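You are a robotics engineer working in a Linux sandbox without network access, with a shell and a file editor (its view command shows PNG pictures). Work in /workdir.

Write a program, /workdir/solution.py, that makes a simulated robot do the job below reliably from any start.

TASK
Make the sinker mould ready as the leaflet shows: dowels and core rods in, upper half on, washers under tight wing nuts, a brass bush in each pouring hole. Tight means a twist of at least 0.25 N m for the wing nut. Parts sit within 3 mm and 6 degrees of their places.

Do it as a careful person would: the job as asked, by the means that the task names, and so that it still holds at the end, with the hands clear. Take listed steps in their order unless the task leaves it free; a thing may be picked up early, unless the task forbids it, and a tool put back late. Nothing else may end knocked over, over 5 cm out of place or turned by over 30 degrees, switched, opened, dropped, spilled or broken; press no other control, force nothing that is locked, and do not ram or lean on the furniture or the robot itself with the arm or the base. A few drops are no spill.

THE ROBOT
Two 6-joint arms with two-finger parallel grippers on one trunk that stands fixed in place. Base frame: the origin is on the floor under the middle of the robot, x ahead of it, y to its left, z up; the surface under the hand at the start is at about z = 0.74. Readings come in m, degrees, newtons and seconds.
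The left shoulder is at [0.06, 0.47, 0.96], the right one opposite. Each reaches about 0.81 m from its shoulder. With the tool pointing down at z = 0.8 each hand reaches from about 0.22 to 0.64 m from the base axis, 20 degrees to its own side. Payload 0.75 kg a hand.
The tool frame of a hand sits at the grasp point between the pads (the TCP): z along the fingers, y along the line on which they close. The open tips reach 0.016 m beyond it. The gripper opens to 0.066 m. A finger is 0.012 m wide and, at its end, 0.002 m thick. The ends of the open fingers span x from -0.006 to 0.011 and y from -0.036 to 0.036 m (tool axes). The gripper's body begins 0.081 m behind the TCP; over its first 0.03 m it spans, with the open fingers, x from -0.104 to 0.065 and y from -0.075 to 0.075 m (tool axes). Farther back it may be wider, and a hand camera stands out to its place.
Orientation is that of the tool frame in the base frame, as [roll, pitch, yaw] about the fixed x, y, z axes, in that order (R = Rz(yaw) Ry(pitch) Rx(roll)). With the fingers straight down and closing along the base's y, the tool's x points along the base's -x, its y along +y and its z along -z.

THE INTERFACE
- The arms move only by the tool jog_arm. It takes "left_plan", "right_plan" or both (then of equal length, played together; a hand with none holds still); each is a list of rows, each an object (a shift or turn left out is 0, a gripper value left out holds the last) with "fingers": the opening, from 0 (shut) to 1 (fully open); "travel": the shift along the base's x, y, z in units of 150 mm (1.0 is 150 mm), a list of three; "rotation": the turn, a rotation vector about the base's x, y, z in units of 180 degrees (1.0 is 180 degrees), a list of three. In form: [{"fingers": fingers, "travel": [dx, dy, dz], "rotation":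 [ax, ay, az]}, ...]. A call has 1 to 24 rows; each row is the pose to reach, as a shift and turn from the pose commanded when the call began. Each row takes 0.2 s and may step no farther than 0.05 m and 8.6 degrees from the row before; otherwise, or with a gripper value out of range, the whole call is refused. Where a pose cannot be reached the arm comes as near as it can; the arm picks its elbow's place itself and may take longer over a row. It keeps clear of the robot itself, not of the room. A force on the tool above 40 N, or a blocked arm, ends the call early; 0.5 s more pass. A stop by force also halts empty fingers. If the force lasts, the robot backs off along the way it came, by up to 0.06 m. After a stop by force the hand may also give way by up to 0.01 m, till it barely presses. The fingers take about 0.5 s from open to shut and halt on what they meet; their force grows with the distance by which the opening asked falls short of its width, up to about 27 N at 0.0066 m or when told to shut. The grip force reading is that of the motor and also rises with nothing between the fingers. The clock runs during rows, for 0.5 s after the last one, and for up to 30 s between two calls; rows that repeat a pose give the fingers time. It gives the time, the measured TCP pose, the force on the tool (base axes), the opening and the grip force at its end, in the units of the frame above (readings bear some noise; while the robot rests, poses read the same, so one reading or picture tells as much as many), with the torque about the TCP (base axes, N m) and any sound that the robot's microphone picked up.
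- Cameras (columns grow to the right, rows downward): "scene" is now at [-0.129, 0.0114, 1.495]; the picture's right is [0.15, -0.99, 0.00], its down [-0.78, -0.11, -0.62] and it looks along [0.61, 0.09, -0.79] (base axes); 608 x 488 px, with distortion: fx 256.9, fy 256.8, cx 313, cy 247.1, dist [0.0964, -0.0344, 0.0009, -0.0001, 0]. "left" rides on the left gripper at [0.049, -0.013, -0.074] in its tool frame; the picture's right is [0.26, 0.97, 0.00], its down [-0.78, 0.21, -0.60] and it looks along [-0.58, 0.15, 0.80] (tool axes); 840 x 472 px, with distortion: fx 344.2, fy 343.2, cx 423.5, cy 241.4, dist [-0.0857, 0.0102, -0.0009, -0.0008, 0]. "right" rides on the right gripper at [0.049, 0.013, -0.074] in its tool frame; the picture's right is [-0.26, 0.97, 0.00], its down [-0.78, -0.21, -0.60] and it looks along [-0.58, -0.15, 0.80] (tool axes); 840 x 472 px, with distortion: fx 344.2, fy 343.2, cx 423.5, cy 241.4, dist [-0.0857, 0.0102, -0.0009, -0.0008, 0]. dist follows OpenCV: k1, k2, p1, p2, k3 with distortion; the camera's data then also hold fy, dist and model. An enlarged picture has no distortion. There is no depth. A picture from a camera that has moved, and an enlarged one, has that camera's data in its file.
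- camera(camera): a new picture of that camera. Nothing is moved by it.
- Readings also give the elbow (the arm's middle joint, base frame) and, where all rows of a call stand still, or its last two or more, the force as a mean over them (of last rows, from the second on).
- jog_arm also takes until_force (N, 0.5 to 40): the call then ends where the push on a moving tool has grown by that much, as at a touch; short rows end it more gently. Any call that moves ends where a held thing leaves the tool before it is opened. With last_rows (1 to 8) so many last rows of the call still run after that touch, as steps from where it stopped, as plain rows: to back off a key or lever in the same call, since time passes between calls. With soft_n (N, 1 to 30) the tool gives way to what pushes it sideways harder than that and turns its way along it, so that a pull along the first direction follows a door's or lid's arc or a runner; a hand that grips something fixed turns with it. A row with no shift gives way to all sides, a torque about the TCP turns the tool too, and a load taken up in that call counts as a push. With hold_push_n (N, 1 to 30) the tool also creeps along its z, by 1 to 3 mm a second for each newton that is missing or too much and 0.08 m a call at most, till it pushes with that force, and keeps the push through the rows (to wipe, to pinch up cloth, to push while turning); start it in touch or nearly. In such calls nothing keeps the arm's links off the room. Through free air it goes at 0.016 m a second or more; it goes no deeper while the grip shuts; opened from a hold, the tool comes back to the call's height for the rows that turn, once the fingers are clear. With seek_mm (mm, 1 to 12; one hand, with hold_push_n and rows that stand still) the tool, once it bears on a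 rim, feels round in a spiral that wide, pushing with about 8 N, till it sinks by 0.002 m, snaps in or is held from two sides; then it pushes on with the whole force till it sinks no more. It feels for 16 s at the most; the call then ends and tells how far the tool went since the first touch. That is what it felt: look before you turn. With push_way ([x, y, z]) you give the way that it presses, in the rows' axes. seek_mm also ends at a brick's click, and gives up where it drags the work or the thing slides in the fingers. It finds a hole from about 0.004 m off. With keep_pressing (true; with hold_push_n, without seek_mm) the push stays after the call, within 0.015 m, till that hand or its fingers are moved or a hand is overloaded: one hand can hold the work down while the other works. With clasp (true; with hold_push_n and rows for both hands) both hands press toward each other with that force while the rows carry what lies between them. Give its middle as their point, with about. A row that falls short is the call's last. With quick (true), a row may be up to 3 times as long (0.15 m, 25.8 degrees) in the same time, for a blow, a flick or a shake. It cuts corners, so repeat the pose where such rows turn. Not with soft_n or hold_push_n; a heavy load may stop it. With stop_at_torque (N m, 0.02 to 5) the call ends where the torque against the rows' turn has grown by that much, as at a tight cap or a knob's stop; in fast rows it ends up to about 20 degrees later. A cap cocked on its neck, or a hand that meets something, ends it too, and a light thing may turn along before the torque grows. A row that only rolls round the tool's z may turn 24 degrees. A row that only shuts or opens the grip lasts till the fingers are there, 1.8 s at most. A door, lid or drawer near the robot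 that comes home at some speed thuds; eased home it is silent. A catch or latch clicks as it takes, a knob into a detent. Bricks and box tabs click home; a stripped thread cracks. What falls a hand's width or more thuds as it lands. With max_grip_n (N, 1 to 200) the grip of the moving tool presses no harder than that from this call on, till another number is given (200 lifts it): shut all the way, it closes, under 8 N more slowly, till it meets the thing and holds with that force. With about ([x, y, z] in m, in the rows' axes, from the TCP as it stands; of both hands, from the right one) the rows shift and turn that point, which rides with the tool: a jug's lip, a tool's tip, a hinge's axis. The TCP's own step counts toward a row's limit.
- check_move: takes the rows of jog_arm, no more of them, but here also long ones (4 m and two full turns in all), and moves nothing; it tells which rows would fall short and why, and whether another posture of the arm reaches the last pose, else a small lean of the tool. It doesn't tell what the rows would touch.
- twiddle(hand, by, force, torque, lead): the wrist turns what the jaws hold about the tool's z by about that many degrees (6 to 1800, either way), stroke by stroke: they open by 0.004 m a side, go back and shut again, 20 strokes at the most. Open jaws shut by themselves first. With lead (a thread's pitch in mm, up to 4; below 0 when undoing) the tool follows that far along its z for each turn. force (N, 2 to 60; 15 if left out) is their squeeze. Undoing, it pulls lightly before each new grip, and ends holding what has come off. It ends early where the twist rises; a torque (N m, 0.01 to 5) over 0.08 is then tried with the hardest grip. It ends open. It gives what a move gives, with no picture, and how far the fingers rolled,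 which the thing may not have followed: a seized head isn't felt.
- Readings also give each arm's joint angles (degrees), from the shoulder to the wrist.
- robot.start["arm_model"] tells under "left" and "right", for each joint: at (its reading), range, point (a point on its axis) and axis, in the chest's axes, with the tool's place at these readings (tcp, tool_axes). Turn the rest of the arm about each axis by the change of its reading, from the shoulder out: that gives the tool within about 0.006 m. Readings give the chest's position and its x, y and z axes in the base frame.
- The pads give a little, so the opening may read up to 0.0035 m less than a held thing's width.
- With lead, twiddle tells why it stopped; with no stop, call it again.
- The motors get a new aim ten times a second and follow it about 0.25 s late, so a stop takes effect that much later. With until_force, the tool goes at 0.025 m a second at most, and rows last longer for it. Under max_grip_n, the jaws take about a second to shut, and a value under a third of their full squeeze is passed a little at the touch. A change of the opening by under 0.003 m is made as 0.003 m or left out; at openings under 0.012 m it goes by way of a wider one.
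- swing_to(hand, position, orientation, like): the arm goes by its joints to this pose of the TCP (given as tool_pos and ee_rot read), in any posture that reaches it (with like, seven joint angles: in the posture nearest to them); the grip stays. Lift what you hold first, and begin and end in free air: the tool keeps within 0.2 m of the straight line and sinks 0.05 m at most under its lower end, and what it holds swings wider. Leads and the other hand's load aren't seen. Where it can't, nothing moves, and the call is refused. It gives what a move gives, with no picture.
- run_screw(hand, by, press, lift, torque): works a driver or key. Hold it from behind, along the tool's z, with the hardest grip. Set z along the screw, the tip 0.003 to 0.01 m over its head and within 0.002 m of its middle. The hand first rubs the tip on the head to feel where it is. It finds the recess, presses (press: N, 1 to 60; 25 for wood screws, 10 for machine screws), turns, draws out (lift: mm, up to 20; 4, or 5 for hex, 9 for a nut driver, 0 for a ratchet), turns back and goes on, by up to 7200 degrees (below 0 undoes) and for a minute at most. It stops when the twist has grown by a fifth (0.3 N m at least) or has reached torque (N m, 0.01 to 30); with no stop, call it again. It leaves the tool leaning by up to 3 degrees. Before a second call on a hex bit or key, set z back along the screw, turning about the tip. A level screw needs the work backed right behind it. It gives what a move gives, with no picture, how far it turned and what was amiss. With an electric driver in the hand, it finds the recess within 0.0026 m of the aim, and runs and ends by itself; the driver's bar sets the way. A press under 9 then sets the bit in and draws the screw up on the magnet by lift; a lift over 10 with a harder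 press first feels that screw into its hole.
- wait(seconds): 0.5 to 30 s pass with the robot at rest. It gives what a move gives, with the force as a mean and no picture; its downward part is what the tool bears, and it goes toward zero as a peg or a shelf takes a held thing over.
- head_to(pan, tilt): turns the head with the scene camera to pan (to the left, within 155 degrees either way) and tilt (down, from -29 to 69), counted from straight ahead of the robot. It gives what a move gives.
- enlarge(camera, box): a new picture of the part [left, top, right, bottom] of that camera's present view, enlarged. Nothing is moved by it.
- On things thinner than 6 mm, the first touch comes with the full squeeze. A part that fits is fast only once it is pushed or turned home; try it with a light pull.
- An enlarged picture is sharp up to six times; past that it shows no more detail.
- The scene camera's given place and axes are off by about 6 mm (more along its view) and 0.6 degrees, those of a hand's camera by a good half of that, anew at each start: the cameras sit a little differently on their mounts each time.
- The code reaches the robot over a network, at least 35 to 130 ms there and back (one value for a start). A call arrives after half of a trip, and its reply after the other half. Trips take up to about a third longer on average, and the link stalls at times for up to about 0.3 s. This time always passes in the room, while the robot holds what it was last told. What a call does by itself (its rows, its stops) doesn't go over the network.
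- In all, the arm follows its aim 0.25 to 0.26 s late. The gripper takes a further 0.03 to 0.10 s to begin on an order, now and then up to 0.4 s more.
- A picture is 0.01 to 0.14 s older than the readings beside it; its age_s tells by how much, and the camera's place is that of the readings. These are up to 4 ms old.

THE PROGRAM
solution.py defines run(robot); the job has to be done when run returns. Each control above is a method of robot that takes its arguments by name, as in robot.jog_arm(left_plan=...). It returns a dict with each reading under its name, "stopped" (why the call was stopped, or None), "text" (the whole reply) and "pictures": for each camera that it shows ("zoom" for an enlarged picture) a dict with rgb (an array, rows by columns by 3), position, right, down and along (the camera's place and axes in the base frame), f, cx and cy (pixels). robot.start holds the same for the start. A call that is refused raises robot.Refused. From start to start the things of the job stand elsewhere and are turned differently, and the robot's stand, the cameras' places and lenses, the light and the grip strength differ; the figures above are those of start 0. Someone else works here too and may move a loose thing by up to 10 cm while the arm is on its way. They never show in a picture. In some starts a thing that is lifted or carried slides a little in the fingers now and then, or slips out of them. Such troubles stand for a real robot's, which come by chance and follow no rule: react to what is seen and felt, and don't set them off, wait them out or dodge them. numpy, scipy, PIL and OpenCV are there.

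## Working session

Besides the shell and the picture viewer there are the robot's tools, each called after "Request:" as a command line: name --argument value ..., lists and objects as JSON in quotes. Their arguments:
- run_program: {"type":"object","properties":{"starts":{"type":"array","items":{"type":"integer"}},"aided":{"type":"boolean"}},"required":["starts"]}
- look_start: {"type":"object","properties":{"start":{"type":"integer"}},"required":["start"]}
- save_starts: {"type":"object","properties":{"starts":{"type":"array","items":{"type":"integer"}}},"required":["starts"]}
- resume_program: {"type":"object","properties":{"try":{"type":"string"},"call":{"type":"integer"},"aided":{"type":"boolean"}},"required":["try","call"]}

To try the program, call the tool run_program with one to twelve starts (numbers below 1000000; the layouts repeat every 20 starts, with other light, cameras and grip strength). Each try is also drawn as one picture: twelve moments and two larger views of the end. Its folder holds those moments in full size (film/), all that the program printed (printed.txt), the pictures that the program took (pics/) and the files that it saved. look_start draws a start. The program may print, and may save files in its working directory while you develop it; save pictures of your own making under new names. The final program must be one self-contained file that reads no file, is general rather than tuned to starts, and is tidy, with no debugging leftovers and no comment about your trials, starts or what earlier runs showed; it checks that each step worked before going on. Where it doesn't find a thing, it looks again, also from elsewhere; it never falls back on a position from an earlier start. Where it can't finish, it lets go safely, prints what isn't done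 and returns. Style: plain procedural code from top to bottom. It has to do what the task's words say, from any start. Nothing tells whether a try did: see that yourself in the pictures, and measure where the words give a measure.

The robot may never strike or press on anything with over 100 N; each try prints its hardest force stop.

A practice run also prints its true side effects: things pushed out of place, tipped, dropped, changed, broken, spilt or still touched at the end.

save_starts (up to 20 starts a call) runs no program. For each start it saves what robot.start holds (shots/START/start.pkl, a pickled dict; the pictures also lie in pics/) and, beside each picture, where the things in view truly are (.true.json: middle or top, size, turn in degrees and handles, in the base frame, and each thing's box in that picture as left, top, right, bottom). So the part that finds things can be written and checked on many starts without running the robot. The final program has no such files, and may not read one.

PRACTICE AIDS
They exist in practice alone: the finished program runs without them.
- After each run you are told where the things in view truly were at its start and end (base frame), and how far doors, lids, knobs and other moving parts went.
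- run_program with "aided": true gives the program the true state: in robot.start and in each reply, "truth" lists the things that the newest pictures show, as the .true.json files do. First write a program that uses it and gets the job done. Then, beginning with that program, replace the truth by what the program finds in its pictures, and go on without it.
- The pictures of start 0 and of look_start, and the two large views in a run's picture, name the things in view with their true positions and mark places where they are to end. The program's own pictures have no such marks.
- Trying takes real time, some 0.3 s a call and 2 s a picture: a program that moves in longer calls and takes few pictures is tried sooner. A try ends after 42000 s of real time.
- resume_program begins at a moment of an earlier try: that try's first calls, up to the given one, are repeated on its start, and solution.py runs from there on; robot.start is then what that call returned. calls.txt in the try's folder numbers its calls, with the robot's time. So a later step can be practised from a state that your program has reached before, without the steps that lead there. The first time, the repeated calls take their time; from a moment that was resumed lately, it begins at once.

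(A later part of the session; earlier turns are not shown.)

```bash
cd /workdir; cat src/p3_arm.py src/p4_see.py
```

```text
# ---------------------------------------------------------------- the arms

SHOULDER = {"left": np.array([0.06, 0.47, 0.96]), "right": np.array([0.06, -0.47, 0.96])}
UPPER_ARM, FOREARM, WRIST_TO_TCP = np.array([0.06, 0, 0.3]), 0.3, 0.2
JOINT_AXES = (2, 1, 1, 0, 1, 0)
JOINT_LOW, JOINT_HIGH = np.array([[-100, -70, 20, -130, 10, -176], [100, 70, 165, 130, 124, 176]]) * DEG
LONGEST_REACH = 0.599
STIFFNESS = np.array([43, 265, 227, 10, 37, 10.4])
FRICTION_LAG = np.array([0.11, 1.1, 0.45, 0.1, 0.25, 0.15]) * DEG
DOWN = spin(1, np.pi)


def chain(hand, q):
    """The tool's pose, and a point on the axis and the axis of each joint, at the joint angles q."""
    links = (SHOULDER[hand], 0 * EX, UPPER_ARM, FOREARM * EX, 0 * EX, 0 * EX)
    T, points, axes = np.eye(4), [], []
    for link, axis, angle in zip(links, JOINT_AXES, q - [0, 0, np.pi / 2, 0, 0, 0]):
        T = T @ pose(link) @ spin(axis, angle)
        points.append(T[:3, 3])
        axes.append(T[:3, axis])
    return T @ pose(WRIST_TO_TCP * EX) @ spin(1, np.pi / 2), np.array(points), np.array(axes)


def joints_for(hand, T):
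    """The joint angles for one tool pose or many, and how far the wrist then is from the shoulder."""
    wrist = T[..., :3, 3] - WRIST_TO_TCP * T[..., :3, 2] - SHOULDER[hand]
    reach = np.linalg.norm(wrist, axis=-1)
    upper, crook = np.linalg.norm(UPPER_ARM), np.arctan2(UPPER_ARM[0], UPPER_ARM[2])
    waist = np.arctan2(wrist[..., 1], wrist[..., 0])
    shoulder = (np.arctan2(np.hypot(wrist[..., 0], wrist[..., 1]), wrist[..., 2]) - crook
                - np.arccos(np.clip((upper ** 2 + reach ** 2 - FOREARM ** 2) / (2 * upper * reach), -1, 1)))
    elbow = np.pi + crook - np.arccos(np.clip((upper ** 2 + FOREARM ** 2 - reach ** 2) / (2 * upper * FOREARM), -1, 1))
    M = spin(1, np.pi / 2 - shoulder - elbow) @ spin(2, -waist) @ T @ spin(1, -np.pi / 2)
    return np.stack([waist, shoulder, elbow, np.arctan2(M[..., 1, 0], -M[..., 2, 0]),
                     np.arccos(np.clip(M[..., 0, 0], -1, 1)), np.arctan2(M[..., 0, 1], M[..., 0, 2])], -1), reach


def yielding(hand, q, load, pull=(0, 0, 0)):
    """How far the joints give way under the arm's weight, a load (kg) and a pull (N) that the tool exerts."""
    T, points, axes = chain(hand, q)
    torque = np.zeros(6)
    for place, count, force in ((points[2], 2, 16.6 * EZ), (points[3], 3, 4.9 * EZ),
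                                (T[:3, 3], 6, (0.7 + 9.8 * load) * EZ + pull)):
        torque[:count] += (axes[:count] * np.cross(place - points[:count], force)).sum(1)
    return torque / STIFFNESS


# The filter's state: the scene camera's error, then for each arm the errors of its joints' zeros, of its stand,
# what is left over near its present posture and the error of its camera's mount, then a nudge for each thing.
SCENE = slice(0, 6)
ZEROS, STAND, LOCAL, MOUNT = ({hand: slice(6 + 24 * i + 6 * k, 12 + 24 * i + 6 * k) for i, hand in enumerate(HANDS)}
                              for k in range(4))
FIRST_THING = 54
LOCAL_DOUBT = doubt(0.45, 0.13)


def stand_of(job, hand):
    return nudge(pose(SHOULDER[hand]), job.error[STAND[hand]]) @ pose(-SHOULDER[hand])


def tool_of(job, hand, q=None):
    """Where the tool truly is when the joints read q, or now."""
    q = job.arms[hand].q if q is None else q
    return nudge(stand_of(job, hand) @ chain(hand, q + job.error[ZEROS[hand]])[0], job.error[LOCAL[hand]])


def readings_for(job, hand, T):
    """What the joints read with the tool truly at one pose or many, and the wrist's reach."""
    local = job.error[LOCAL[hand]]
    T = np.array(T)
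    T[..., :3, :3] = turn(-local[3:]) @ T[..., :3, :3]
    T[..., :3, 3] -= local[:3]
    q, reach = joints_for(hand, inverse(stand_of(job, hand)) @ T)
    return q - job.error[ZEROS[hand]], reach


def solve(job, hand, T):
    q, reach = readings_for(job, hand, T)
    if np.any(reach > LONGEST_REACH) or np.any(q < JOINT_LOW) or np.any(q > JOINT_HIGH):
        raise Trouble(f"out of the {hand} hand's reach")
    return q


def tool_sway(job, hand, point):
    """How errors of the state nudge the tool, about point."""
    T, points, axes = chain(hand, job.arms[hand].q + job.error[ZEROS[hand]])
    M = np.zeros((6, len(job.P)))
    M[:, ZEROS[hand]] = np.vstack([np.cross(axes, point - points).T, axes.T])
    M[:, STAND[hand]] = lever(SHOULDER[hand], point)
    M[:, LOCAL[hand]] = lever(T[:3, 3], point)
    return M


def loosen(job, hand, keep):
    """Forgets all but the share keep of what is known about the arm's error near its last posture."""
    part = LOCAL[hand]
    job.error[part] *= keep
    job.P[part] *= keep
    job.P[:, part] *= keep
    job.P[part, part] += (1 - keep ** 2) * LOCAL_DOUBT


def note_posture(job, hand, T):
    arm = job.arms[hand]
    moved = gap(T, arm.read)
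    loosen(job, hand, np.exp(-np.linalg.norm(moved[:3]) / 0.25 - np.linalg.norm(moved[3:]) / 1.5))
    arm.read, arm.q = T, joints_for(hand, T)[0]


def read_pose(reply, hand):
    return pose(reply[hand + "_tool_pos"], Rotation.from_euler("xyz", reply[hand + "_ee_rot"], degrees=True).as_matrix())


def note_readings(job, reply):
    for hand, arm in job.arms.items():
        note_posture(job, hand, read_pose(reply, hand))
        arm.opening, arm.force = reply[hand + "_opening"], np.array(reply[hand + "_wrist_force"])


# ---------------------------------------------------------------- edges in pictures

def camera_pose(picture):
    axes = Rotation.from_matrix(np.c_[picture["right"], picture["down"], picture["along"]]).as_matrix()
    return pose(picture["position"], axes)


def contrast(slope, level):
    """How strong a change of colour is; a change of brightness alone, as at a shadow, counts less."""
    change = slope / (level + 20)
    bright = change.mean(-1, keepdims=True)
    return np.sqrt(bright[..., 0] ** 2 + 4 * ((change - bright) ** 2).sum(-1))


def make_view(picture, camera):
    """An enlarged picture, which has no distortion, made ready for fitting."""
    image = picture["rgb"].astype(np.float32)
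    view = Record(camera=camera, read=camera_pose(picture), f=picture["f"], edges=None, colours=None,
                  centre=np.array([picture["cx"], picture["cy"]]), size=np.array(image.shape[1::-1]),
                  smooth=cv2.GaussianBlur(image, (0, 0), 0.9), level=cv2.GaussianBlur(image, (0, 0), 5))
    few = view.smooth[::4]
    view.grain = 2 * np.median(contrast((few[:, 2:] - few[:, :-2]) / 2, view.level[::4, 1:-1]))
    return view


def project(view, points):
    """The pixels and depths of points."""
    local = apply(inverse(view.T), points)
    depth = local[..., 2:]
    return local[..., :2] / np.maximum(depth, 0.005) * view.f + view.centre, depth[..., 0]


def within(view, pixels, border):
    return (pixels > border).all(-1) & (pixels < view.size - 1 - border).all(-1)


def pixel_slopes(view, points, origin):
    """How the pixels of points change with a nudge of their body about origin."""
    x, y, z = apply(inverse(view.T), points).T
    shift = np.stack([np.c_[1 / z, 0 * z, -x / z ** 2], np.c_[0 * z, 1 / z, -y / z ** 2]], 1) * view.f @ view.T[:3, :3].T
    return np.concatenate([shift, np.cross((points - origin)[:, None], shift)], 2)


def hidden_by(form, T, points, eye, margin):
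    """Which points a form at T, grown by margin, hides from the eye."""
    back = inverse(T)
    points, eye = apply(back, points), apply(back, eye)
    rays = eye - points
    ways = unit(rays)

    def passing(middle, radius):
        to = middle - eye
        return np.flatnonzero(to @ to - (ways @ to) ** 2 < (radius + 2 * abs(margin)) ** 2)

    hidden = np.zeros(len(points), bool)
    for solid in form.solids if len(passing(form.middle, form.radius)) else ():
        near = passing(solid["middle"], solid["radius"])
        room = solid["offsets"] + margin - points[near] @ solid["normals"].T
        speed = rays[near] @ solid["normals"].T
        t = room / np.where(np.abs(speed) < 1e-9, 1e-9, speed)
        hidden[near] |= np.where(speed <= -1e-9, t, 0).max(1, initial=0) < np.where(speed > -1e-9, t, 1).min(1, initial=1)
    return hidden


def in_sight(view, points, blockers):
    pixels, depth = project(view, points)
    keep = (depth > 0.015) & within(view, pixels, 4)
    for form, T, margin in blockers:
        if keep.any():
            keep[keep] = ~hidden_by(form, T, points[keep], view.T[:3, 3], margin)
    return keep


def outline(view, form, T, blockers):
    """The edge points of a form that a view shows: their trust, places, pixels and normals in the picture."""
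    way = unit(apply(inverse(T), view.T[:3, 3]) - form.point)
    a, b = (form.n1 * way).sum(1), (form.n2 * way).sum(1)
    index = np.flatnonzero((a * b < 0) | (form.sharp & (np.maximum(a, b) > 0.12)))
    index = index[in_sight(view, apply(T, form.point[index]), [(form, T, -0.2 * MM)] + blockers)]
    points = apply(T, form.point[index])
    pixels = project(view, points)[0]
    along = project(view, points + 0.1 * MM * form.tangent[index] @ T[:3, :3].T)[0] - pixels
    return form.trust[index], points, pixels, unit(along[:, ::-1] * [1, -1])


def sample(image, pixels):
    pixels = pixels.astype(np.float32)
    return cv2.remap(image, pixels[..., 0], pixels[..., 1], cv2.INTER_LINEAR, borderMode=cv2.BORDER_REPLICATE)


def nearest_edges(view, pixels, normals, blur):
    """For each pixel, how far along its normal the picture has an edge within about blur, and how surely (0 to 1)."""
    reach = int(3 * blur + 1)
    line = pixels[:, None] + np.arange(-reach - 2, reach + 3)[None, :, None] * normals[:, None]
    side = 1.5 * normals[:, None, ::-1] * [1, -1]
    colour = sum(sample(view.smooth, line + k * side) for k in (-1, 0, 1)) / 3
    strength = contrast((colour[:, 2:] - colour[:, :-2]) / 2, sample(view.level, pixels[:, None]))
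    left, here, right = strength[:, :-2], strength[:, 1:-1], strength[:, 2:]
    peak = (here > left) & (here >= right)
    offset = np.arange(-reach, reach + 1) + 0.5 * (left - right) / np.minimum(left - 2 * here + right, -1e-9) * peak
    above = np.maximum(here - view.grain, 0)
    weight = peak * above / (above + 0.03) * np.exp(-offset ** 2 / (2 * blur ** 2))
    total = weight.sum(1)
    return (weight * offset).sum(1) / (total + 1e-9), total / (total + 0.15)


def edge_maps(view, blur):
    """For eight directions of the normal, how near each pixel of the halved picture is to such an edge."""
    if view.edges is None:
        small, level = cv2.pyrDown(view.smooth), cv2.pyrDown(view.level)
        du, dv = cv2.Sobel(small, -1, 1, 0) / 8, cv2.Sobel(small, -1, 0, 1) / 8
        s = np.stack([contrast(np.cos(a) * du + np.sin(a) * dv, level) for a in np.arange(8) * np.pi / 8], -1)
        above = np.maximum(s - s.mean(-1, keepdims=True) - 0.5 * view.grain, 0)
        view.edges = {0: (above / (above + 0.015)).astype(np.float32)}
    level = max(1, int(round(2 * np.log2(blur))))
    if level not in view.edges:
        view.edges[level] = np.dstack([cv2.GaussianBlur(view.edges[0][..., k:k + 4], (0, 0), 2 ** (level / 2 - 1))
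                                       for k in (0, 4)])
    return view.edges[level]


def edge_score(maps, pixels, normals, trust):
    way = np.round(np.arctan2(normals[..., 1], normals[..., 0]) / (np.pi / 8)).astype(int) % 8
    at = np.clip(np.round(pixels / 2).astype(int), 0, np.array(maps.shape[1::-1]) - 1)
    return maps[at[..., 1], at[..., 0], way] @ trust / trust.sum()


def search(view, trust, pixels, normals, slopes, spread):
    """The nudge, drawn from the covariance spread, that lays an outline best on the picture's edges."""
    dice = np.random.default_rng(0)
    pick = dice.permutation(len(pixels))[:300]
    trust, pixels, normals = trust[pick], pixels[pick].astype(np.float32), normals[pick]
    root = np.linalg.cholesky(spread + 1e-14 * np.eye(6))
    moves = (slopes[pick] @ root).astype(np.float32)
    scale = np.sqrt((moves ** 2).sum((1, 2)).mean())
    count = int(np.clip(80 * scale, 500, 3000))
    tries, width = dice.normal(size=(count, 6)) * dice.uniform(0.2, 1.3, (count, 1)), 1.0
    while True:
        moved = pixels + np.tensordot(tries.astype(np.float32), moves, (1, 2))
        score = edge_score(edge_maps(view, max(1.5, 0.25 * width * scale)), moved, normals, trust)
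        best = tries[np.argsort(-score * (1 - 0.004 * (tries ** 2).sum(1)))[:count // 100 + 10]]
        if width * scale < 2.5:
            return root @ best[0]
        width *= 0.6
        tries = np.vstack([best, np.repeat(best, 30, 0) + 0.5 * width * dice.normal(size=(30 * len(best), 6))])


def fit(view, form, T, spread, blockers, d=None):
    """Lays a form, believed at T with the covariance spread, on a view, beginning at the nudge d if one is given.

    Gives the nudge, what the edges tell of it as an information matrix and vector, the share of the outline
    that lies on edges and the outline's weight; or None where too little of the form is in sight.
    """
    trust, points, pixels, normals = outline(view, form, T if d is None else nudge(T, d), blockers)
    if trust.sum() < 10:
        return None
    if d is None:
        slopes = pixel_slopes(view, points, T[:3, 3])
        across = np.einsum("ni,nij->nj", normals, slopes)
        vague = np.sqrt(((across @ spread) * across).sum(1).mean()) > 1.8
        d = search(view, trust, pixels, normals, slopes, spread) if vague else np.zeros(6)
    for blur in (2.6, 2, 1.5, 1.2, 1.2):
        placed = nudge(T, d)
        trust, points, pixels, normals = outline(view, form, placed, blockers)
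        if trust.sum() < 8:
            return None
        offset, sure = nearest_edges(view, pixels, normals, blur)
        across = np.einsum("ni,nij->nj", normals, pixel_slopes(view, points, placed[:3, 3]))
        weighed = across.T * trust * sure / (2 * blur ** 2)
        H = weighed @ across
        g = weighed @ offset + H @ d
        d = spread @ np.linalg.solve(np.eye(6) + H @ spread, g)
    return Record(d=d, H=H, g=g, support=trust @ sure / trust.sum(), weight=trust.sum(), T=nudge(T, d))


# ---------------------------------------------------------------- the filter

def place_of(job, thing):
    """A thing's pose on the bench; one that is held is kept in the axes of its tool."""
    return tool_of(job, thing.hand) @ thing.T if thing.hand else thing.T


def believe(job, thing, T, spread, hand=None):
    thing.T, thing.hand = T, hand
    job.P[thing.slot] = job.P[:, thing.slot] = 0
    job.P[thing.slot, thing.slot] = spread


def shake(job, thing, shift, angle):
    """Allows for a thing having moved by some millimetres and degrees; what is heavy stays flat on the bench."""
    flat = np.array([1, 1, 0, 0, 0, 1]) if thing.kind in FITTINGS else 1
    job.P[thing.slot, thing.slot] += doubt(shift, angle) * flat


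def known(job, *kinds):
    return [thing for thing in job.things if thing.T is not None and (not kinds or thing.kind in kinds)]


def fingers_of(job, hand):
    half = job.arms[hand].opening / 2
    return [Record(kind=kind, T=pose(side * half * EY), hand=hand, slot=None)
            for kind, side in (("finger -", -1), ("finger +", 1))]


def aim_view(job, view):
    """Sets a view's pose to where its camera truly is."""
    if view.camera == "scene":
        view.T = nudge(view.read, job.error[SCENE])
    else:
        view.T = tool_of(job, view.camera) @ nudge(job.arms[view.camera].mount, job.error[MOUNT[view.camera]])


def relative_sway(job, view, thing):
    """How errors of the state nudge a thing against the camera of a view."""
    point = place_of(job, thing)[:3, 3]
    M = tool_sway(job, thing.hand, point) if thing.hand else np.zeros((6, len(job.P)))
    if thing.slot:
        M[:, thing.slot] = both(tool_of(job, thing.hand)[:3, :3]) if thing.hand else np.eye(6)
    if view.camera == "scene":
        M[:, SCENE] = -lever(view.T[:3, 3], point)
    else:
        M -= tool_sway(job, view.camera, point)
        M[:, MOUNT[view.camera]] = -lever(view.T[:3, 3], point) @ both(tool_of(job, view.camera)[:3, :3])
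    if thing.kind in ROUND:
        axis = place_of(job, thing)[:3, 2]
        M[3:] -= np.outer(axis, axis @ M[3:])
    return M


def learn(job, M, spread, H, g):
    """Takes in information (H, g) about the nudge M @ state, whose covariance before it was spread."""
    gain = job.P @ M.T @ np.linalg.inv(np.eye(6) + H @ spread)
    change = gain @ g
    job.P -= gain @ H @ M @ job.P
    job.P = (job.P + job.P.T) / 2
    job.error += change[:FIRST_THING]
    for thing in known(job):
        thing.T = nudge(thing.T, change[thing.slot])


def blockers_for(job, view, thing):
    fingers = fingers_of(job, view.camera) if view.camera in HANDS else []
    return [(FORMS[other.kind], place_of(job, other), (-0.2 if other.kind in FITTINGS + ("upper",) else 0.7) * MM)
            for other in known(job) + fingers if other is not thing and (other.slot or other.kind != thing.kind)]


def model_doubt(view, thing, T):
    """What a wire model's own faults and a blurred outline leave open, however many edges agree."""
    radius = FORMS[thing.kind].radius
    ray = T[:3, 3] - view.T[:3, 3]
    spread = doubt(0.12, 0.15 / (radius / MM) / DEG)
    spread[:3, :3] += np.outer(ray, ray) * (0.22 * MM / radius) ** 2
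    return spread


def sight(job, view, thing, d=None, least=0):
    """Fits a thing in a view, and learns from it if the picture bears the fit out."""
    aim_view(job, view)
    T, M = place_of(job, thing), relative_sway(job, view, thing)
    spread = M @ job.P @ M.T + model_doubt(view, thing, T)
    blockers = blockers_for(job, view, thing)
    found = fit(view, FORMS[thing.kind], T, spread, blockers, d)
    if found:
        found.good = found.support > least and borne_out(job, view, thing.kind, found, blockers)
        if found.good:
            learn(job, M, spread, found.H, found.g)
    return found


def rough_shift(job, view, anchor):
    """The nudge of the anchor by which all that is well known falls on the edges of a badly aimed view."""
    aim_view(job, view)
    sure = [thing for thing in known(job) if not thing.hand]
    lines = [outline(view, FORMS[thing.kind], thing.T, blockers_for(job, view, thing)) for thing in sure]
    trust, points, pixels, normals = (np.concatenate(column) for column in zip(*lines))
    M = relative_sway(job, view, anchor)
    return search(view, trust, pixels, normals, pixel_slopes(view, points, anchor.T[:3, 3]), M @ job.P @ M.T)


def hand_view(job, hand):
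    picture = job.robot.enlarge(camera=hand, box=[120, 0, 720, 337])["pictures"]["zoom"]
    view = make_view(picture, hand)
    note_posture(job, hand, view.read @ inverse(job.arms[hand].mount))
    return view


def look(job, hand, besides=None, rough=False):
    """Takes a picture with a hand's camera, learns from the large things in it and gives the view."""
    view = hand_view(job, hand)
    if job.arms[hand].held is None:
        for finger in fingers_of(job, hand):
            sight(job, view, finger)
    aim_view(job, view)
    things = [thing for thing in known(job, *FITTINGS, "upper") if not thing.hand and thing is not besides]
    weights = [outline(view, FORMS[thing.kind], place_of(job, thing), [])[0].sum() for thing in things]
    for rank, i in enumerate(np.argsort(weights)[::-1]):
        if weights[i] > 30:
            sight(job, view, things[i], rough_shift(job, view, things[i]) if rough and not rank else None)
    return view


def follow_up(job, view, thing, slight, great):
    """Finds a thing again that may have moved slightly or, if that fits poorly, more (millimetres and degrees)."""
    for moved, least in ((slight, 0.7), (great, 0)):
        shake(job, thing, *moved)
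        found = sight(job, view, thing, least=least)
        if found and found.good:
            return found
    return None
```

```bash
cd /workdir; cat src/p5_find.py
```

```text
# ---------------------------------------------------------------- finding things

# Hues as the logarithms of red and blue over green, counted from the bench's own green.
COLOURS = ("bench", "wood", "dim", "grey", "dark", "orange", "brass", "gaudy", "taken")
BENCH, WOOD, DIM, GREY, DARK, TAKEN = 0, 1, 2, 3, 4, 8
HUES = {"bench": [(0, 0)], "wood": [(0.38, -0.18), (0.43, -0.28)], "grey": [(0.13, 0.07), (0.22, 0.11)],
        "orange": [(0.6, -0.4), (0.72, -0.65)], "brass": [(0.3, -0.7), (0.47, -0.68), (0.6, -1), (0.7, -1.5)],
        "gaudy": [(1.2, 0), (-0.4, 0.7)]}
# How well each colour of a pixel speaks for a face of the given colour. Dim is shadow, or metal that mirrors the ground.
LIKENESS = {"wood": (-1, 1, 0, -0.3, -0.2, 0, 0, 0, 0),
            "grey": (-1, -0.6, 0.25, 1, 0.3, -1, -1, 0, -0.5),
            "dark": (-1, -1, 0.35, 0.1, 1, -1, -1, -1, -0.5),
            "orange": (-1, -0.7, -0.5, -1, -0.5, 1, -0.3, 0, -0.5),
            "brass": (-1, -0.8, -0.4, -1, -0.2, -0.2, 1, -1, -0.5),
            "red": (0, 0, 0, -3, 0, 0, 0, 8, 0)}
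# The ways a thing may lie, as its turn about x in degrees.
RESTS = {"rod": (90,), "bush": (0, 180, 90, 40), "dowel": (0, 90), "nut": (90, 0, 180)}


def colours_of(job, view):
    """The index in COLOURS of each pixel."""
    if view.colours is None:
        logs = np.log(view.smooth + 4)
        if view.camera not in job.green:
            few = logs[::8, ::8].reshape(-1, 3)
            few = few[few[:, 1] > 3.7]
            redness = few[:, 0] - few[:, 1]
            job.green[view.camera] = np.median(few[redness < np.percentile(redness, 8) + 0.06], 0)
        logs -= job.green[view.camera]
        red, blue = logs[..., 0] - logs[..., 1], logs[..., 2] - logs[..., 1]
        nearest, view.colours = np.full(red.shape, np.inf, np.float32), np.zeros(red.shape, np.uint8)
        for name, hues in HUES.items():
            for r, b in hues:
                distance = (red - r) ** 2 + (blue - b) ** 2
                view.colours[distance < nearest] = COLOURS.index(name)
                nearest = np.minimum(nearest, distance)
        stride = 4 if view.camera == "scene" else 8
        few = cv2.medianBlur(view.smooth[::stride, ::stride, 1].astype(np.uint8), 17)
        shade = np.log((view.smooth[..., 1] + 4) / (cv2.resize(few, tuple(view.size)) + np.float32(4)))
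        ground, level = view.colours <= WOOD, logs[..., 1]
        view.colours[ground & (shade < -0.28)] = DIM
        view.colours[ground & (shade < -0.7) & (level < -0.7) | (view.colours == GREY) & (level < -0.45)] = DARK
    return view.colours


def paint(canvas, pixels, value):
    cv2.fillConvexPoly(canvas, cv2.convexHull(np.round(pixels * 16).astype(np.int32)), value, shift=4)


def blank(view, canvas, form, T, value):
    """Paints over a form in a picture of the view's size."""
    for solid in form.solids:
        pixels, depth = project(view, apply(T, solid["corners"]))
        if depth.min() > 0.005:
            paint(canvas, pixels, value)


def faces_of(form):
    return list(dict.fromkeys(solid["colour"] for solid in form.solids if solid["colour"]))


def silhouette(view, form, T, stride):
    """A mask for each of the form's colours and one for a ring round it, and their corner in the thinned picture."""
    pixels = project(view, apply(T, form.corners))[0] / stride
    corner = np.floor(pixels.min(0)).astype(int) - 4
    canvas = np.zeros(np.ceil(pixels.max(0) - corner + 5).astype(int)[::-1], np.uint8)
    faces = faces_of(form)
    for solid in form.solids:
        if solid["colour"]:
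            paint(canvas, project(view, apply(T, solid["corners"]))[0] / stride - corner, faces.index(solid["colour"]) + 1)
    ring = cv2.dilate(canvas, np.ones((9, 9))) > cv2.dilate(canvas, np.ones((3, 3))) * 9
    return np.dstack([canvas == i + 1 for i in range(len(faces))] + [ring]).astype(np.float32), corner


def likeness_table(form):
    """For each colour of a pixel, what it counts in each mask of a silhouette."""
    rows = [LIKENESS[face] for face in faces_of(form)]
    return np.array(rows + [-1.0 * (np.array(rows[0]) == 1)], np.float32).T


def cut(image, corner, size, fill):
    return cv2.warpAffine(image, np.c_[np.eye(2), -corner], tuple(size), flags=cv2.INTER_NEAREST, borderValue=fill)


def colour_match(job, view, form, T, blockers):
    """How well the colours of what is in sight of a form are right, from -1 to 1."""
    if project(view, apply(T, form.corners))[1].min() < 0.02:
        return 0
    masks, corner = silhouette(view, form, T, 1)
    size = np.array(masks.shape[1::-1])
    window = Record(T=view.T, f=view.f, centre=view.centre - corner)
    patch = cut(colours_of(job, view), corner, size, 255)
    for other, place, _ in blockers:
        if other in (FORMS["finger -"], FORMS["finger +"]):
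            blank(window, patch, other, place, 255)
    seen = patch < 255
    return (masks[seen][:, :-1] * likeness_table(form)[patch[seen], :-1]).sum() / (masks[seen][:, :-1].sum() + 20)


def borne_out(job, view, kind, found, blockers):
    if found.support < 0.42:
        return False
    return kind not in PARTS or kind == "upper" or colour_match(job, view, FORMS[kind], found.T, blockers) > 0.2


def point_at(view, pixel, height):
    """The point of a pixel's ray at the given height."""
    ray = view.T[:3, :3] @ np.r_[(pixel - view.centre) / view.f, 1]
    return view.T[:3, 3] + ray * (height - view.T[2, 3]) / min(ray[2], -0.05)


def floor_under(job, point):
    """The height of the bench or of the board at a point."""
    boards = [apply(inverse(thing.T), point) for thing in known(job, "nut board", "rod board")]
    return TABLE + BOARD_TOP * MM * any((np.abs(p[:2]) < FORMS["nut board"].corners.max(0)[:2]).all() for p in boards)


def standing(job, view, kind, pixel, R):
    """The pose with the turn R and its origin on the ray of a pixel at which a thing stands on bench or board."""
    height = -(FORMS[kind].corners @ R[2]).min()
    floor = TABLE if kind in FITTINGS else floor_under(job, point_at(view, pixel, TABLE + BOARD_TOP * MM + height))
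    return pose(point_at(view, pixel, floor + height), R)


def guesses(job, view, colours, kind, pixel):
    """The poses near a pixel that explain the colours best, each unlike the others, with their scores."""
    form, table = FORMS[kind], likeness_table(FORMS[kind])
    radius = form.radius * view.f / project(view, point_at(view, pixel, TABLE + 0.02))[1]
    stride = max(1, round(radius / 28))
    at, found = np.round(pixel / stride).astype(int), []
    colours = np.ascontiguousarray(colours[::stride, ::stride])
    for rest in RESTS.get(kind, (0,)):
        count = 1 if kind in ROUND and rest % 180 == 0 else min(72, int(1600 * form.radius))
        for yaw in np.arange(count) * 2 * np.pi / count:
            R = (spin(2, yaw) @ spin(0, rest * DEG))[:3, :3]
            masks, corner = silhouette(view, form, standing(job, view, kind, pixel, R), stride)
            size = np.array(masks.shape[1::-1])
            scores = cv2.matchTemplate(table[cut(colours, at - size + 1, 2 * size - 1, TAKEN)], masks, cv2.TM_CCORR)
            _, score, _, shift = cv2.minMaxLoc(scores * masks[::-1, ::-1].max(-1))
            T = standing(job, view, kind, pixel + (at - size + 1 + shift - corner) * stride, R)
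            found.append((score, score / masks[..., :-1].sum(), T))
    kept = []
    found.sort(key=lambda guess: -guess[0])
    for score, share, T in found:
        if share > 0.15 and score > 0.6 * found[0][0]:
            if all(np.linalg.norm(gap(T, other)[3:]) > 0.6 for _, other in kept):
                kept.append((score, T))
    return [(score / kept[0][0], T) for score, T in kept[:5]]


def first_doubt(view, kind, T):
    """What is open about a guess: mostly how high along its ray it lies and how it leans."""
    if kind in FITTINGS:
        return doubt(np.array([6, 6, 0.01]), np.array([0.01, 0.01, 3]))
    ray = unit(T[:3, 3] - view.T[:3, 3])
    spread = doubt(*{"upper": (4, np.array([5, 5, 3])), "rod": (2, np.array([12, 12, 5]))}.get(kind, (1.5, 8)))
    spread[:3, :3] += np.outer(ray, ray) * (6 * MM) ** 2
    if kind == "rod":
        spread = lever(apply(T, [0, 0, -29 * MM]), T[:3, 3]) @ spread @ lever(apply(T, [0, 0, -29 * MM]), T[:3, 3]).T
    return spread


def best_guess(job, view, colours, thing, pixel):
    """The best fit of a thing near a pixel, or None."""
    form, blockers, fits = FORMS[thing.kind], blockers_for(job, view, thing), []
    for share, T in guesses(job, view, colours, thing.kind, pixel):
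        spread = first_doubt(view, thing.kind, T)
        found = fit(view, form, T, spread, blockers)
        if found:
            found.match = colour_match(job, view, form, found.T, blockers)
            found.worth = found.support + 0.5 * share + 0.3 * found.match - 0.005 * found.d @ np.linalg.solve(spread, found.d)
            found.ground = ground_share(view, colours, form, found.T)
            found.kind, found.guess, found.spread = thing.kind, T, spread
            fits.append(found)
    return max(fits, key=lambda found: found.worth, default=None)


def take_guess(job, view, thing, found):
    """Enters a fresh find in the filter, tied to the camera that saw it."""
    believe(job, thing, found.guess, found.spread)
    M = -relative_sway(job, view, thing)
    M[:, thing.slot] = 0
    M[[2, 3, 4] if thing.kind in FITTINGS else [2]] = 0
    job.P[thing.slot] += M @ job.P
    job.P[:, thing.slot] += job.P @ M.T
    sight(job, view, thing, found.d)


def free_colours(job, view, besides=None):
    """The colours of a view with the fingers and the known things but the boards painted over."""
    colours = colours_of(job, view).copy()
    taken = np.zeros_like(colours)
    for thing in known(job) + (fingers_of(job, view.camera) if view.camera in HANDS else []):
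        if thing is not besides and "board" not in thing.kind and (not thing.hand or thing.hand == view.camera):
            blank(view, taken, FORMS[thing.kind], place_of(job, thing), 1)
    colours[cv2.dilate(taken, np.ones((3, 3))) > 0] = TAKEN
    return colours


def blobs(job, view, colours, kind, count):
    """The pixels where the colour of a kind stands out most from bench and boards, at about its size."""
    form = FORMS[kind]
    size = min(form.solids[0]["radius"], np.sort(np.ptp(form.solids[0]["corners"], axis=0))[1] * 0.8)
    size *= 0.6 * view.f / project(view, point_at(view, view.size / 2, TABLE))[1]
    stride = max(1, int(size / 3))

    def mean(image, width):
        small = cv2.blur(image.astype(np.float32), (stride, stride))[::stride, ::stride]
        return cv2.GaussianBlur(small, (0, 0), width * size / stride)

    key = np.maximum(likeness_table(form)[:, :2 if kind == "base" else 1].max(1), 0)[colours]
    level = mean(key, 1) - mean(key, 2.5)
    ground = mean(colours <= DIM, 2.5) / (mean(colours != TAKEN, 2.5) - mean(key == 1, 2.5) * (kind in ("rod", "upper")) + 0.01)
    peaks = np.argwhere((level == cv2.dilate(level, np.ones((7, 7)))) & (level > 0.06) & (ground > (0.65 if kind == "rod" else 0.45)))
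    pixels = []
    for peak in peaks[np.argsort(-level[tuple(peaks.T)])]:
        pixel = peak[::-1] * float(stride)
        x, y, _ = point_at(view, pixel, TABLE + 0.01)
        if job.front - 0.005 < x < 0.74 and abs(y) < 0.68 and all(np.linalg.norm(pixel - other) > (3.5 if kind == "rod" else 2) * size for other in pixels):
            pixels.append(pixel)
    return pixels[:count]


def ground_share(view, colours, form, T):
    """The share of bench and board in the picture just round a form."""
    masks, corner = silhouette(view, form, T, 2)
    patch = cut(colours[::2, ::2], corner, masks.shape[1::-1], TAKEN)[masks[..., -1] > 0]
    return (patch <= DIM).sum() / ((patch != TAKEN).sum() + 1)


def convincing(found):
    return found.support > 0.45 and found.match > 0.25 and found.ground > 0.5


def discover(job, view):
    """Finds in a view the things whose place is not known, large ones first."""
    for kinds in (("base",), ("nut board", "rod board"), ("upper",), ("rod", "bush"), ("washer", "nut", "dowel")):
        missing = {kind: [thing for thing in job.things if thing.kind == kind and thing.T is None] for kind in kinds}
        aim_view(job, view)
        colours = free_colours(job, view)
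        fits = [best_guess(job, view, colours, things[0], pixel) for kind, things in missing.items() if things
                for pixel in blobs(job, view, colours, kind, len(things) + (2 if kind in FITTINGS else 7))]
        for found in sorted(filter(None, fits), key=lambda found: -found.support - 0.3 * found.match):
            apart = 0.1 if found.kind in FITTINGS else 0.015
            others = [thing.T for thing in known(job, *kinds) if not thing.hand]
            alone = all(np.linalg.norm(found.T[:3, 3] - T[:3, 3]) > apart for T in others)
            if missing[found.kind] and alone and convincing(found):
                take_guess(job, view, missing[found.kind].pop(), found)


def identify(job, view, thing):
    """Settles from a close view how a part lies at or near its believed place; tells whether it is there."""
    aim_view(job, view)
    colours, place = free_colours(job, view, thing), thing.T[:3, 3]
    pixels = [project(view, place)[0]] + blobs(job, view, colours, thing.kind, 2)
    fits = [best_guess(job, view, colours, thing, pixel) for pixel in pixels
            if np.linalg.norm(point_at(view, pixel, place[2]) - place) < 0.06]
    fits = [found for found in fits if found and convincing(found)]
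    if fits:
        take_guess(job, view, thing, max(fits, key=lambda found: found.worth - 3 * np.linalg.norm(found.T[:3, 3] - place)))
    return bool(fits)


def scene_view(job):
    """Joins enlarged pictures of the scene camera into one sharp view of the whole bench."""
    job.robot.head_to(pan=0, tilt=52)
    plain = job.robot.camera(camera="scene")["pictures"]["scene"]
    rough = Record(T=camera_pose(plain), f=plain["f"], centre=np.array([plain["cx"], plain["cy"]]))
    middles = project(rough, np.array([(x, y, TABLE) for x in (0.37, 0.6) for y in (0.52, 0.26, 0, -0.26, -0.52)]))[0]
    boxes = [np.r_[middle - (51, 41), middle + (51, 41)] for middle in middles]
    tiles = [job.robot.enlarge(camera="scene", box=box.tolist())["pictures"]["zoom"] for box in boxes]
    f = tiles[-1]["f"]
    frame = (project(rough, np.array([(0.21, 0.7, TABLE), (0.21, -0.7, TABLE), (0.85, 0, TABLE)]))[0] - rough.centre) * f / rough.f
    centre = -frame.min(0)
    image = np.zeros((*np.ptp(frame, axis=0).astype(int)[::-1], 3), np.uint8)
    for tile in [plain] + tiles:
        k = f / tile["f"]
        warp = np.c_[k * np.eye(2), centre - k * np.array([tile["cx"], tile["cy"]])]
        cv2.warpAffine(tile["rgb"], warp, image.shape[1::-1], image, cv2.INTER_LINEAR, cv2.BORDER_TRANSPARENT)
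    return make_view(dict(plain, rgb=image, f=f, cx=centre[0], cy=centre[1]), "scene")
```

```bash
cd /workdir; cat src/p6_plan.py
```

```text
# ---------------------------------------------------------------- room and grips

CELL, MAP_CORNER, MAP_SIZE = 2 * MM, np.array([0.1, -0.8]), np.array([400, 826])
MAP_POINTS = np.stack(np.meshgrid(*[np.arange(n) * CELL for n in MAP_SIZE], indexing="ij"), -1) + MAP_CORNER
FULL_OPENING = 66 * MM
PLAYS = np.array([10, 7, 4.5]) * MM
TIP = np.array([3.1, 0, 16.7]) * MM
WORKING_REACH = 0.592
SET_DOWN_COST = 5


def cells_of(points):
    x, y = (np.clip(((points[..., i] - MAP_CORNER[i]) / CELL + 0.5).astype(int), 0, MAP_SIZE[i] - 1) for i in (0, 1))
    return x * MAP_SIZE[1] + y


def disc(radius):
    return cv2.getStructuringElement(cv2.MORPH_ELLIPSE, (2 * radius + 1, 2 * radius + 1))


def front_edge(job, view):
    """How far ahead the bench begins."""
    aim_view(job, view)
    rows = MAP_POINTS[55:200, 160:640:8]
    green = sample(colours_of(job, view), project(view, np.dstack([rows, 0 * rows[..., 0] + TABLE]))[0].round()) == BENCH
    return rows[np.argmax(green.mean(1) > 0.4), 0, 0]


def chart_clutter(job, view):
    """Maps the height of whatever large stands on the bench and is no part of the job, taken to be as deep as high."""
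    colours = colours_of(job, view)
    foreign = ((colours == WOOD) | (colours > DIM)).astype(np.uint8)
    for thing in known(job):
        blank(view, foreign, FORMS[thing.kind], place_of(job, thing), 0)
    foreign = cv2.morphologyEx(cv2.morphologyEx(foreign, cv2.MORPH_CLOSE, disc(1)), cv2.MORPH_OPEN, disc(12))
    points = MAP_POINTS[::2, ::2]
    covered, heights = points[..., 0] > job.front + 0.01, np.full(points.shape[:2], TABLE, np.float32)
    for level in np.arange(0, 0.7, 0.014):
        covered &= sample(foreign, project(view, np.dstack([points, 0 * heights + TABLE + level]))[0].round()) > 0
        heights += covered * 0.55 * 0.014
    heights = cv2.morphologyEx(heights, cv2.MORPH_CLOSE, np.ones((1, 21)))
    job.clutter = cv2.resize(heights, tuple(MAP_SIZE[::-1]), interpolation=cv2.INTER_NEAREST)
    job.clutter[MAP_POINTS[..., 0] < job.front] = TABLE - 2 * MM


def relief(job, things):
    """The height of the clutter and of the given things over each cell."""
    heights = job.clutter.copy()
    for thing in things:
        for solid in FORMS[thing.kind].solids:
            corners = apply(thing.T, solid["corners"])[:, :2] - MAP_CORNER
            window = tuple(slice(max(0, int(a / CELL)), int(b / CELL) + 2) for a, b in zip(corners.min(0), corners.max(0)))
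            normals = solid["normals"] @ thing.T[:3, :3].T
            room = solid["offsets"] + normals @ thing.T[:3, 3] - MAP_POINTS[window] @ normals[:, :2].T
            room += 0.6 * MM * np.linalg.norm(normals[:, :2], axis=1)
            up = normals[:, 2] > -1e-6
            top = (room[..., up] / np.maximum(normals[up, 2], 1e-6)).min(-1)
            bottom = (room[..., ~up] / normals[~up, 2]).max(-1)
            heights[window] = np.maximum(heights[window], np.where(top > bottom, top, 0))
    return heights


def room_of(job, *besides):
    """The relief of all that is not held, as it is and widened for finger tips, fingers and the gripper's body."""
    heights = relief(job, [thing for thing in known(job) if not thing.hand and thing not in besides])
    return Record(plain=heights, **{name: cv2.dilate(heights, disc(radius)).ravel()
                                    for name, radius in (("tips", 1), ("fingers", 2), ("body", 5))})


def hand_points(opening):
    """Points on the finger tips, on the rest of the fingers and on the gripper's body, in the tool's axes."""
    def slices(levels, count):
        return np.array([(x, side * (opening / MM / 2 + y), z) for z in levels for side in (-1, 1)
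                         for x in np.linspace(-1.75 - 0.38 * (16.7 - z), 8.1 + 0.26 * (16.7 - z), count)
                         for y in (0.1 * (16.7 - z), 1.7 + 0.41 * (16.7 - z))]) * MM

    body = [(x, y, z) for x, z in ((-17, -72), (19, -72), (-25, -100), (30, -100)) for y in range(-78, 79, 26)]
    body += [(x, y, z) for x, z in ((55, -71), (66, -82), (36, -85), (-104, -95), (-114, -120), (-84, -105), (-40, -87))
             for y in (-21, 0, 21)]
    body += [(x, y, -190) for x in (-40, 40) for y in (-40, 40)]
    return slices((16.7, 12, 7, 1), 3), slices((-6, -15, -25, -36, -48), 4), np.array(body) * MM


def headroom(heights, T, points):
    """How far the lowest of some points, carried by each of the poses T, stays over a relief."""
    moved = points.astype(np.float32) @ T[:, :3, :3].astype(np.float32).transpose(0, 2, 1) + T[:, None, :3, 3].astype(np.float32)
    return (moved[..., 2] - heights[cells_of(moved)]).min(1)


def tip_room(heights, T, width, play):
    """How far the finger tips stay over a relief while they shut on a part from play beyond its width."""
    return headroom(heights, T, np.vstack([hand_points(width + play)[0], hand_points(width)[0]]))


def crowding(room, T, width):
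    """What it costs to grip something of this width at the poses T; infinite where the hand has no room."""
    _, fingers, body = hand_points(width + PLAYS[0])
    space = headroom(room.body, T, body) / MM
    cost = np.where(space < 3, np.inf, np.maximum(12 - space, 0) / 4.5)
    free = np.flatnonzero(cost < np.inf)
    T = T[free]
    edge = np.vstack([hand_points(width + play)[0][:12] for play in (0, PLAYS[-1])])
    space = headroom(room.fingers, T, fingers) / MM
    cost[free] += np.where((space < -2) | (headroom(room.plain.ravel(), T, edge) < -3 * MM), np.inf, np.maximum(3 - space, 0))
    for heights, play, weight in ((room.tips, PLAYS[-1], 4), (room.tips, PLAYS[0], 1.5), (room.body, PLAYS[0], 0.4)):
        cost[free] += weight * np.clip((MM - tip_room(heights, T, width, play)) / (6 * MM), 0, 1)
    return cost


def strain(job, hand, T):
    """What the arm's posture costs with the tool at the poses T; infinite where it is out of reach."""
    q, reach = readings_for(job, hand, T)
    spare = np.minimum(q - JOINT_LOW, JOINT_HIGH - q)
    cost = (np.maximum(reach - 0.54, 0) / 0.035) ** 2 + (np.arccos(np.clip(-T[:, 2, 2], -1, 1)) / (32 * DEG)) ** 2
    cost += (T[:, 2, 1] / 0.2) ** 2 + (np.maximum(35 * DEG - spare[:, 4], 0) / (20 * DEG)) ** 2 + 0.1 * np.abs(q[:, 5])
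    return np.where((reach < WORKING_REACH) & (spare > 6 * DEG).all(1), cost, np.inf)


def grips_across(height, heading, width, bite, widest=180, seating=180):
    """Tool poses in a part's axes that pinch it at a height on its axis, the tips bite millimetres past that point.

    The tool leans from the axis by up to widest degrees, and by up to seating degrees to put the part in its seat.
    """
    return [Record(T=pose(height * MM * EZ) @ spin(2, heading * DEG) @ spin(1, lean * DEG) @ DOWN @ pose(bite * MM * EZ - TIP),
                   width=width * MM, seats=abs(lean) <= seating) for lean in range(-widest, widest + (widest < 180), 5)]


def grips_along(height, width, bite, headings=(0,)):
    """Tool poses that pinch a part by its ends, which serves to get it out of a corner."""
    return [Record(T=pose(height * MM * EZ) @ spin(2, heading * DEG) @ spin(0, side * DEG) @ DOWN @ pose(bite * MM * EZ - TIP),
                   width=width * MM, seats=False) for heading in headings for side in (-90, 90)]


GRIPS = {"dowel": grips_across(9, 0, 9.7, 1.5) + grips_along(0, 30, 2.5),
         "rod": grips_across(-27, 0, 12.2, 2.5) + grips_across(-4, 0, 3.6, 2, seating=-1)[::2],
         "bush": grips_across(4, 0, 21.6, 2.5) + grips_along(0, 22.2, 3),
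         "washer": grips_across(0, 0, 21.8, 0.7, 35),
         "upper": grips_across(2.5, 0, 52, 1.5, 30) + grips_across(2.5, 180, 52, 1.5, 30),
         "nut": (grips_across(-5.3, 0, 15.3, 1.5, 35, seating=0) + grips_across(4.5, 90, 38.4, 3, seating=-1)
                 + grips_along(-5.3, 9.4, 4, range(-30, 31, 10)))}
# The turns about its axis that leave a part as it was.
ALIKE = {kind: spin(2, np.arange(0, 360, step) * DEG)
         for kind, step in dict(dowel=10, bush=10, washer=10, rod=90, nut=180, upper=360).items()}
# A rod or a nut that lies rolled a little may be pinched askew.
ASKEW = dict(ALIKE, **{kind: (ALIKE[kind][:, None] @ spin(2, np.array([0, -10, 10, -20, 20]) * DEG)).reshape(-1, 4, 4)
                       for kind in ("rod", "nut")})


def grip_costs(job, room, places, turns, grips):
    """For each place of a part, each hand and each grip: the cost at the best of some turns, and that turn."""
    parts = np.array(places)[:, None] @ turns
    costs = np.full((len(places), 2, len(grips), len(turns)), np.inf)
    for g, grip in enumerate(grips):
        upward = parts[:, :, 2, :3] @ grip.T[:3, :3]
        place, turned = np.nonzero((upward[..., 2] < -np.cos(58 * DEG)) & (np.abs(upward[..., 1]) < np.sin(24 * DEG)))
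        T = parts[place, turned] @ grip.T
        cost = np.array([strain(job, hand, T) for hand in HANDS])
        some = np.flatnonzero(cost.min(0) < np.inf)
        if len(some):
            cost[:, some] += crowding(room, T[some], grip.width)
        costs[place, :, g, turned] = cost.T
    return costs.min(-1), costs.argmin(-1)


def parking_places(job, room, kind, barred=None):
    """Poses in which a part can be set down on flat free ground, clear of the barred cells."""
    form, places, dice = FORMS[kind], [], job.dice
    high = cv2.dilate(room.plain if barred is None else room.plain + barred, disc(5)).ravel()
    low = cv2.erode(room.plain, disc(2)).ravel()
    spots = MAP_POINTS[::5, ::5].reshape(-1, 2)
    far = np.array([np.linalg.norm(spots - SHOULDER[hand][:2], axis=1) for hand in HANDS])
    spots = spots[np.argsort(far.max(0) + dice.uniform(0, 0.25, len(spots)) + (far.min(0) > 0.6) + (spots[:, 0] < job.front))]
    for rest in dict(rod=(90,), upper=(0,), washer=(0,)).get(kind, (0, 90)):
        yaws = [0] if kind in ROUND and not rest else np.arange(0, 360, 30)
        for yaw in yaws:
            T = spin(2, yaw * DEG) @ spin(0, rest * DEG)
            steps = [np.linspace(a, b, int((b - a) / (6 * MM)) + 2) for a, b in zip(form.corners.min(0), form.corners.max(0))]
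            foot = np.unique(apply(T, np.stack(np.meshgrid(*steps), -1).reshape(-1, 3))[:, :2].round(4), axis=0)
            cells = cells_of(spots[:1500, None] + foot)
            floor = low[cells].min(1)
            flat = np.flatnonzero((high[cells].max(1) < floor + MM) & (np.abs(floor - TABLE - 6 * MM) < 7 * MM))
            flat = np.r_[flat[:12], dice.permutation(flat[12:])[:12]] if len(yaws) > 1 else flat[:400:3]
            places += [pose([*spots[i], floor[i] - apply(T, form.corners)[:, 2].min()]) @ T for i in flat]
    return places


def plan_route(job, kind, seats, barred=None):
    """The places on the way of a part, what is left to do from each, and what each grip costs from then on.

    Without seats, the way ends at any parking place.
    """
    room = room_of(job)
    places = seats + parking_places(job, room, kind, barred)
    if not places:
        raise Trouble(f"no free place for a {kind}")
    costs = grip_costs(job, room, places, ALIKE[kind], GRIPS[kind])[0]
    costs[:len(seats), :, [not grip.seats for grip in GRIPS[kind]]] = np.inf
    left = np.where(np.arange(len(places)) < (len(seats) or len(places)), 0, np.inf)
    for _ in range(5):
        onward = (costs + left[:, None, None]).min(0)
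        left = np.minimum(left, (costs + onward).min((1, 2)) + SET_DOWN_COST)
    return Record(places=places, seats=len(seats), left=left, onward=onward)


def best_move(job, thing, route):
    """The hand and grip with which a part is best picked up for a route."""
    costs, turns = grip_costs(job, room_of(job, thing), [thing.T], ASKEW[thing.kind], GRIPS[thing.kind])
    total = costs[0] + route.onward
    at = np.unravel_index(total.argmin(), total.shape)
    return Record(thing=thing, cost=total[at], effort=costs[0][at], hand=HANDS[at[0]], grip=GRIPS[thing.kind][at[1]],
                  turn=ASKEW[thing.kind][turns[0][at]])


def best_place(job, move, route):
    """Where on its route a part is best put, as it now sits in the hand: the place's index and the part's turn."""
    held = Record(T=inverse(move.thing.T), width=move.grip.width)
    costs, turns = grip_costs(job, room_of(job), route.places, ALIKE[move.thing.kind], [held])
    side = HANDS.index(move.hand)
    total = costs[:, side, 0] + route.left
    total[:route.seats] += 0 if move.grip.seats else np.inf
    if total.min() == np.inf:
        raise Trouble(f"no way to put the {move.thing.kind} down")
    return total.argmin(), ALIKE[move.thing.kind][turns[total.argmin(), side, 0]]


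# ---------------------------------------------------------------- bringing the mould within reach

DRAG_X = 103 * MM
TRAIL = 0.27


def on_base(states, x, y):
    """Where a point of the base (metres) lies for states given as x, y and yaw."""
    c, s = np.cos(states[..., 2]), np.sin(states[..., 2])
    return np.stack([states[..., 0] + c * x - s * y, states[..., 1] + s * x + c * y], -1)


def awkwardness(job, states):
    """How hard the mould is to work on: above all, a hand has to stand upright over each stud."""
    def far(hand, x):
        return np.linalg.norm(on_base(states, x * MM, BLOCK_Y * MM) - SHOULDER[hand][:2], axis=-1)

    cost = sum((np.maximum(np.minimum(far("left", x), far("right", x)) - 0.55, 0) / 0.012) ** 2 for x in STUD_X)
    cost += (np.maximum(job.front - plate_outline(states)[..., 0].min(-1), 0) / 0.015) ** 2
    cost += sum((np.maximum(far("left", x) - 0.57, 0) / 0.06) ** 2 for x in CAVITY_X[::2])
    return cost + sum((np.maximum(far("right", x) - 0.57, 0) / 0.08) ** 2 for x in (DOWEL_X[0], 0, 0, DOWEL_X[1]))


def drag_grips(end):
    """Tool poses in the base's axes with the fingers on the sides of its block, at one of its ends."""
    return np.array([pose([end * DRAG_X, BLOCK_Y * MM, (17 + abs(roll) / 6) * MM]) @ spin(0, roll * DEG)
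                     @ spin(1, lean * DEG) @ spin(2, flip) @ DOWN @ pose(-TIP)
                     for roll in (0, -11, 11) for lean in range(-40, 41, 10) for flip in (0, np.pi)])


def plate_outline(states):
    x, y = np.linspace(-0.13, 0.13, 14), np.linspace(-0.055, 0.055, 7)
    return on_base(states[..., None, :], np.r_[x, x, 0 * y - 0.13, 0 * y + 0.13], np.r_[0 * x - 0.055, 0 * x + 0.055, y, y])


def free_distance(heights):
    return cv2.distanceTransform((heights < TABLE + MM).astype(np.uint8), cv2.DIST_L2, 3).ravel() * CELL


def pulled(state, end, shifts):
    """The states that the base passes through when one end is led along each of some shifts, in centimetre steps."""
    held, yaw, trace = on_base(state, end * DRAG_X, BLOCK_Y * MM), np.full(len(shifts), state[2]), []
    for step in range(1, 17):
        yaw = yaw + end * (np.cos(yaw) * shifts[:, 1] - np.sin(yaw) * shifts[:, 0]) / TRAIL
        trace.append(np.c_[on_base(np.c_[held + step * shifts, yaw], -end * DRAG_X, -BLOCK_Y * MM), yaw])
    return np.array(trace)


def plan_drags(job):
    """The strokes that bring the base, drawn like a trailer by one end or the other, to a better place."""
    others = [thing for thing in known(job) if thing is not job.base]
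    fixed = free_distance(relief(job, [thing for thing in others if thing.kind in FITTINGS]))
    loose, room = free_distance(relief(job, others)), room_of(job)
    start = np.r_[job.base.T[:2, 3], yaw_of(job.base.T)]
    least = min(7 * MM, fixed[cells_of(plate_outline(start))].min())
    shifts = 0.01 * np.c_[np.cos(np.arange(24) * np.pi / 12), np.sin(np.arange(24) * np.pi / 12)]
    grips = {end: drag_grips(end) for end in (-1, 1)}
    beam, best = [(0, start, [])], (awkwardness(job, start), [])
    for depth in range(6):
        ahead = []
        for (spent, state, strokes), end, hand in product(beam, grips, HANDS):
            tools = pose([*state[:2], TABLE]) @ spin(2, state[2]) @ grips[end]
            effort = strain(job, hand, tools) + (0 if depth else crowding(room, tools, FULL_OPENING - PLAYS[-1]))
            if effort.min() == np.inf:
                continue
            grip, trace = grips[end][effort.argmin()], pulled(state, end, shifts)
            rim, wrist = plate_outline(trace), on_base(trace, *apply(grip, -WRIST_TO_TCP * EZ)[:2])
            barred = (fixed[cells_of(rim)].min(-1) < least) | (rim[..., 0].min(-1) < job.front - 0.045)
            barred |= np.linalg.norm(wrist - SHOULDER[hand][:2], axis=-1) > WORKING_REACH
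            cost = np.cumsum(np.where(barred, np.inf, 0.02) + 0.4 * (loose[cells_of(rim)].min(-1) < least), 0)
            cost += spent + 0.8 + 0.15 * effort.min()
            ahead += [(cost[step, i], trace[step, i], strokes, hand, end, grip, trace[:step + 1, i])
                      for step, i in np.argwhere(cost < np.inf) if step]
        if not ahead:
            break
        states = np.array([way[1] for way in ahead])
        worth = np.array([way[0] for way in ahead]) + awkwardness(job, states)
        order = np.argsort(worth)
        order = order[np.sort(np.unique(np.round(states[order] / [0.02, 0.02, 0.12]), axis=0, return_index=True)[1])]
        beam = [(spent, state, strokes + [Record(hand=hand, end=end, grip=grip, states=trace)])
                for spent, state, strokes, hand, end, grip, trace in (ahead[i] for i in order[:60])]
        best = min(best, (worth[order[0]], beam[0][2]), key=lambda way: way[0])
    return best[1]
```

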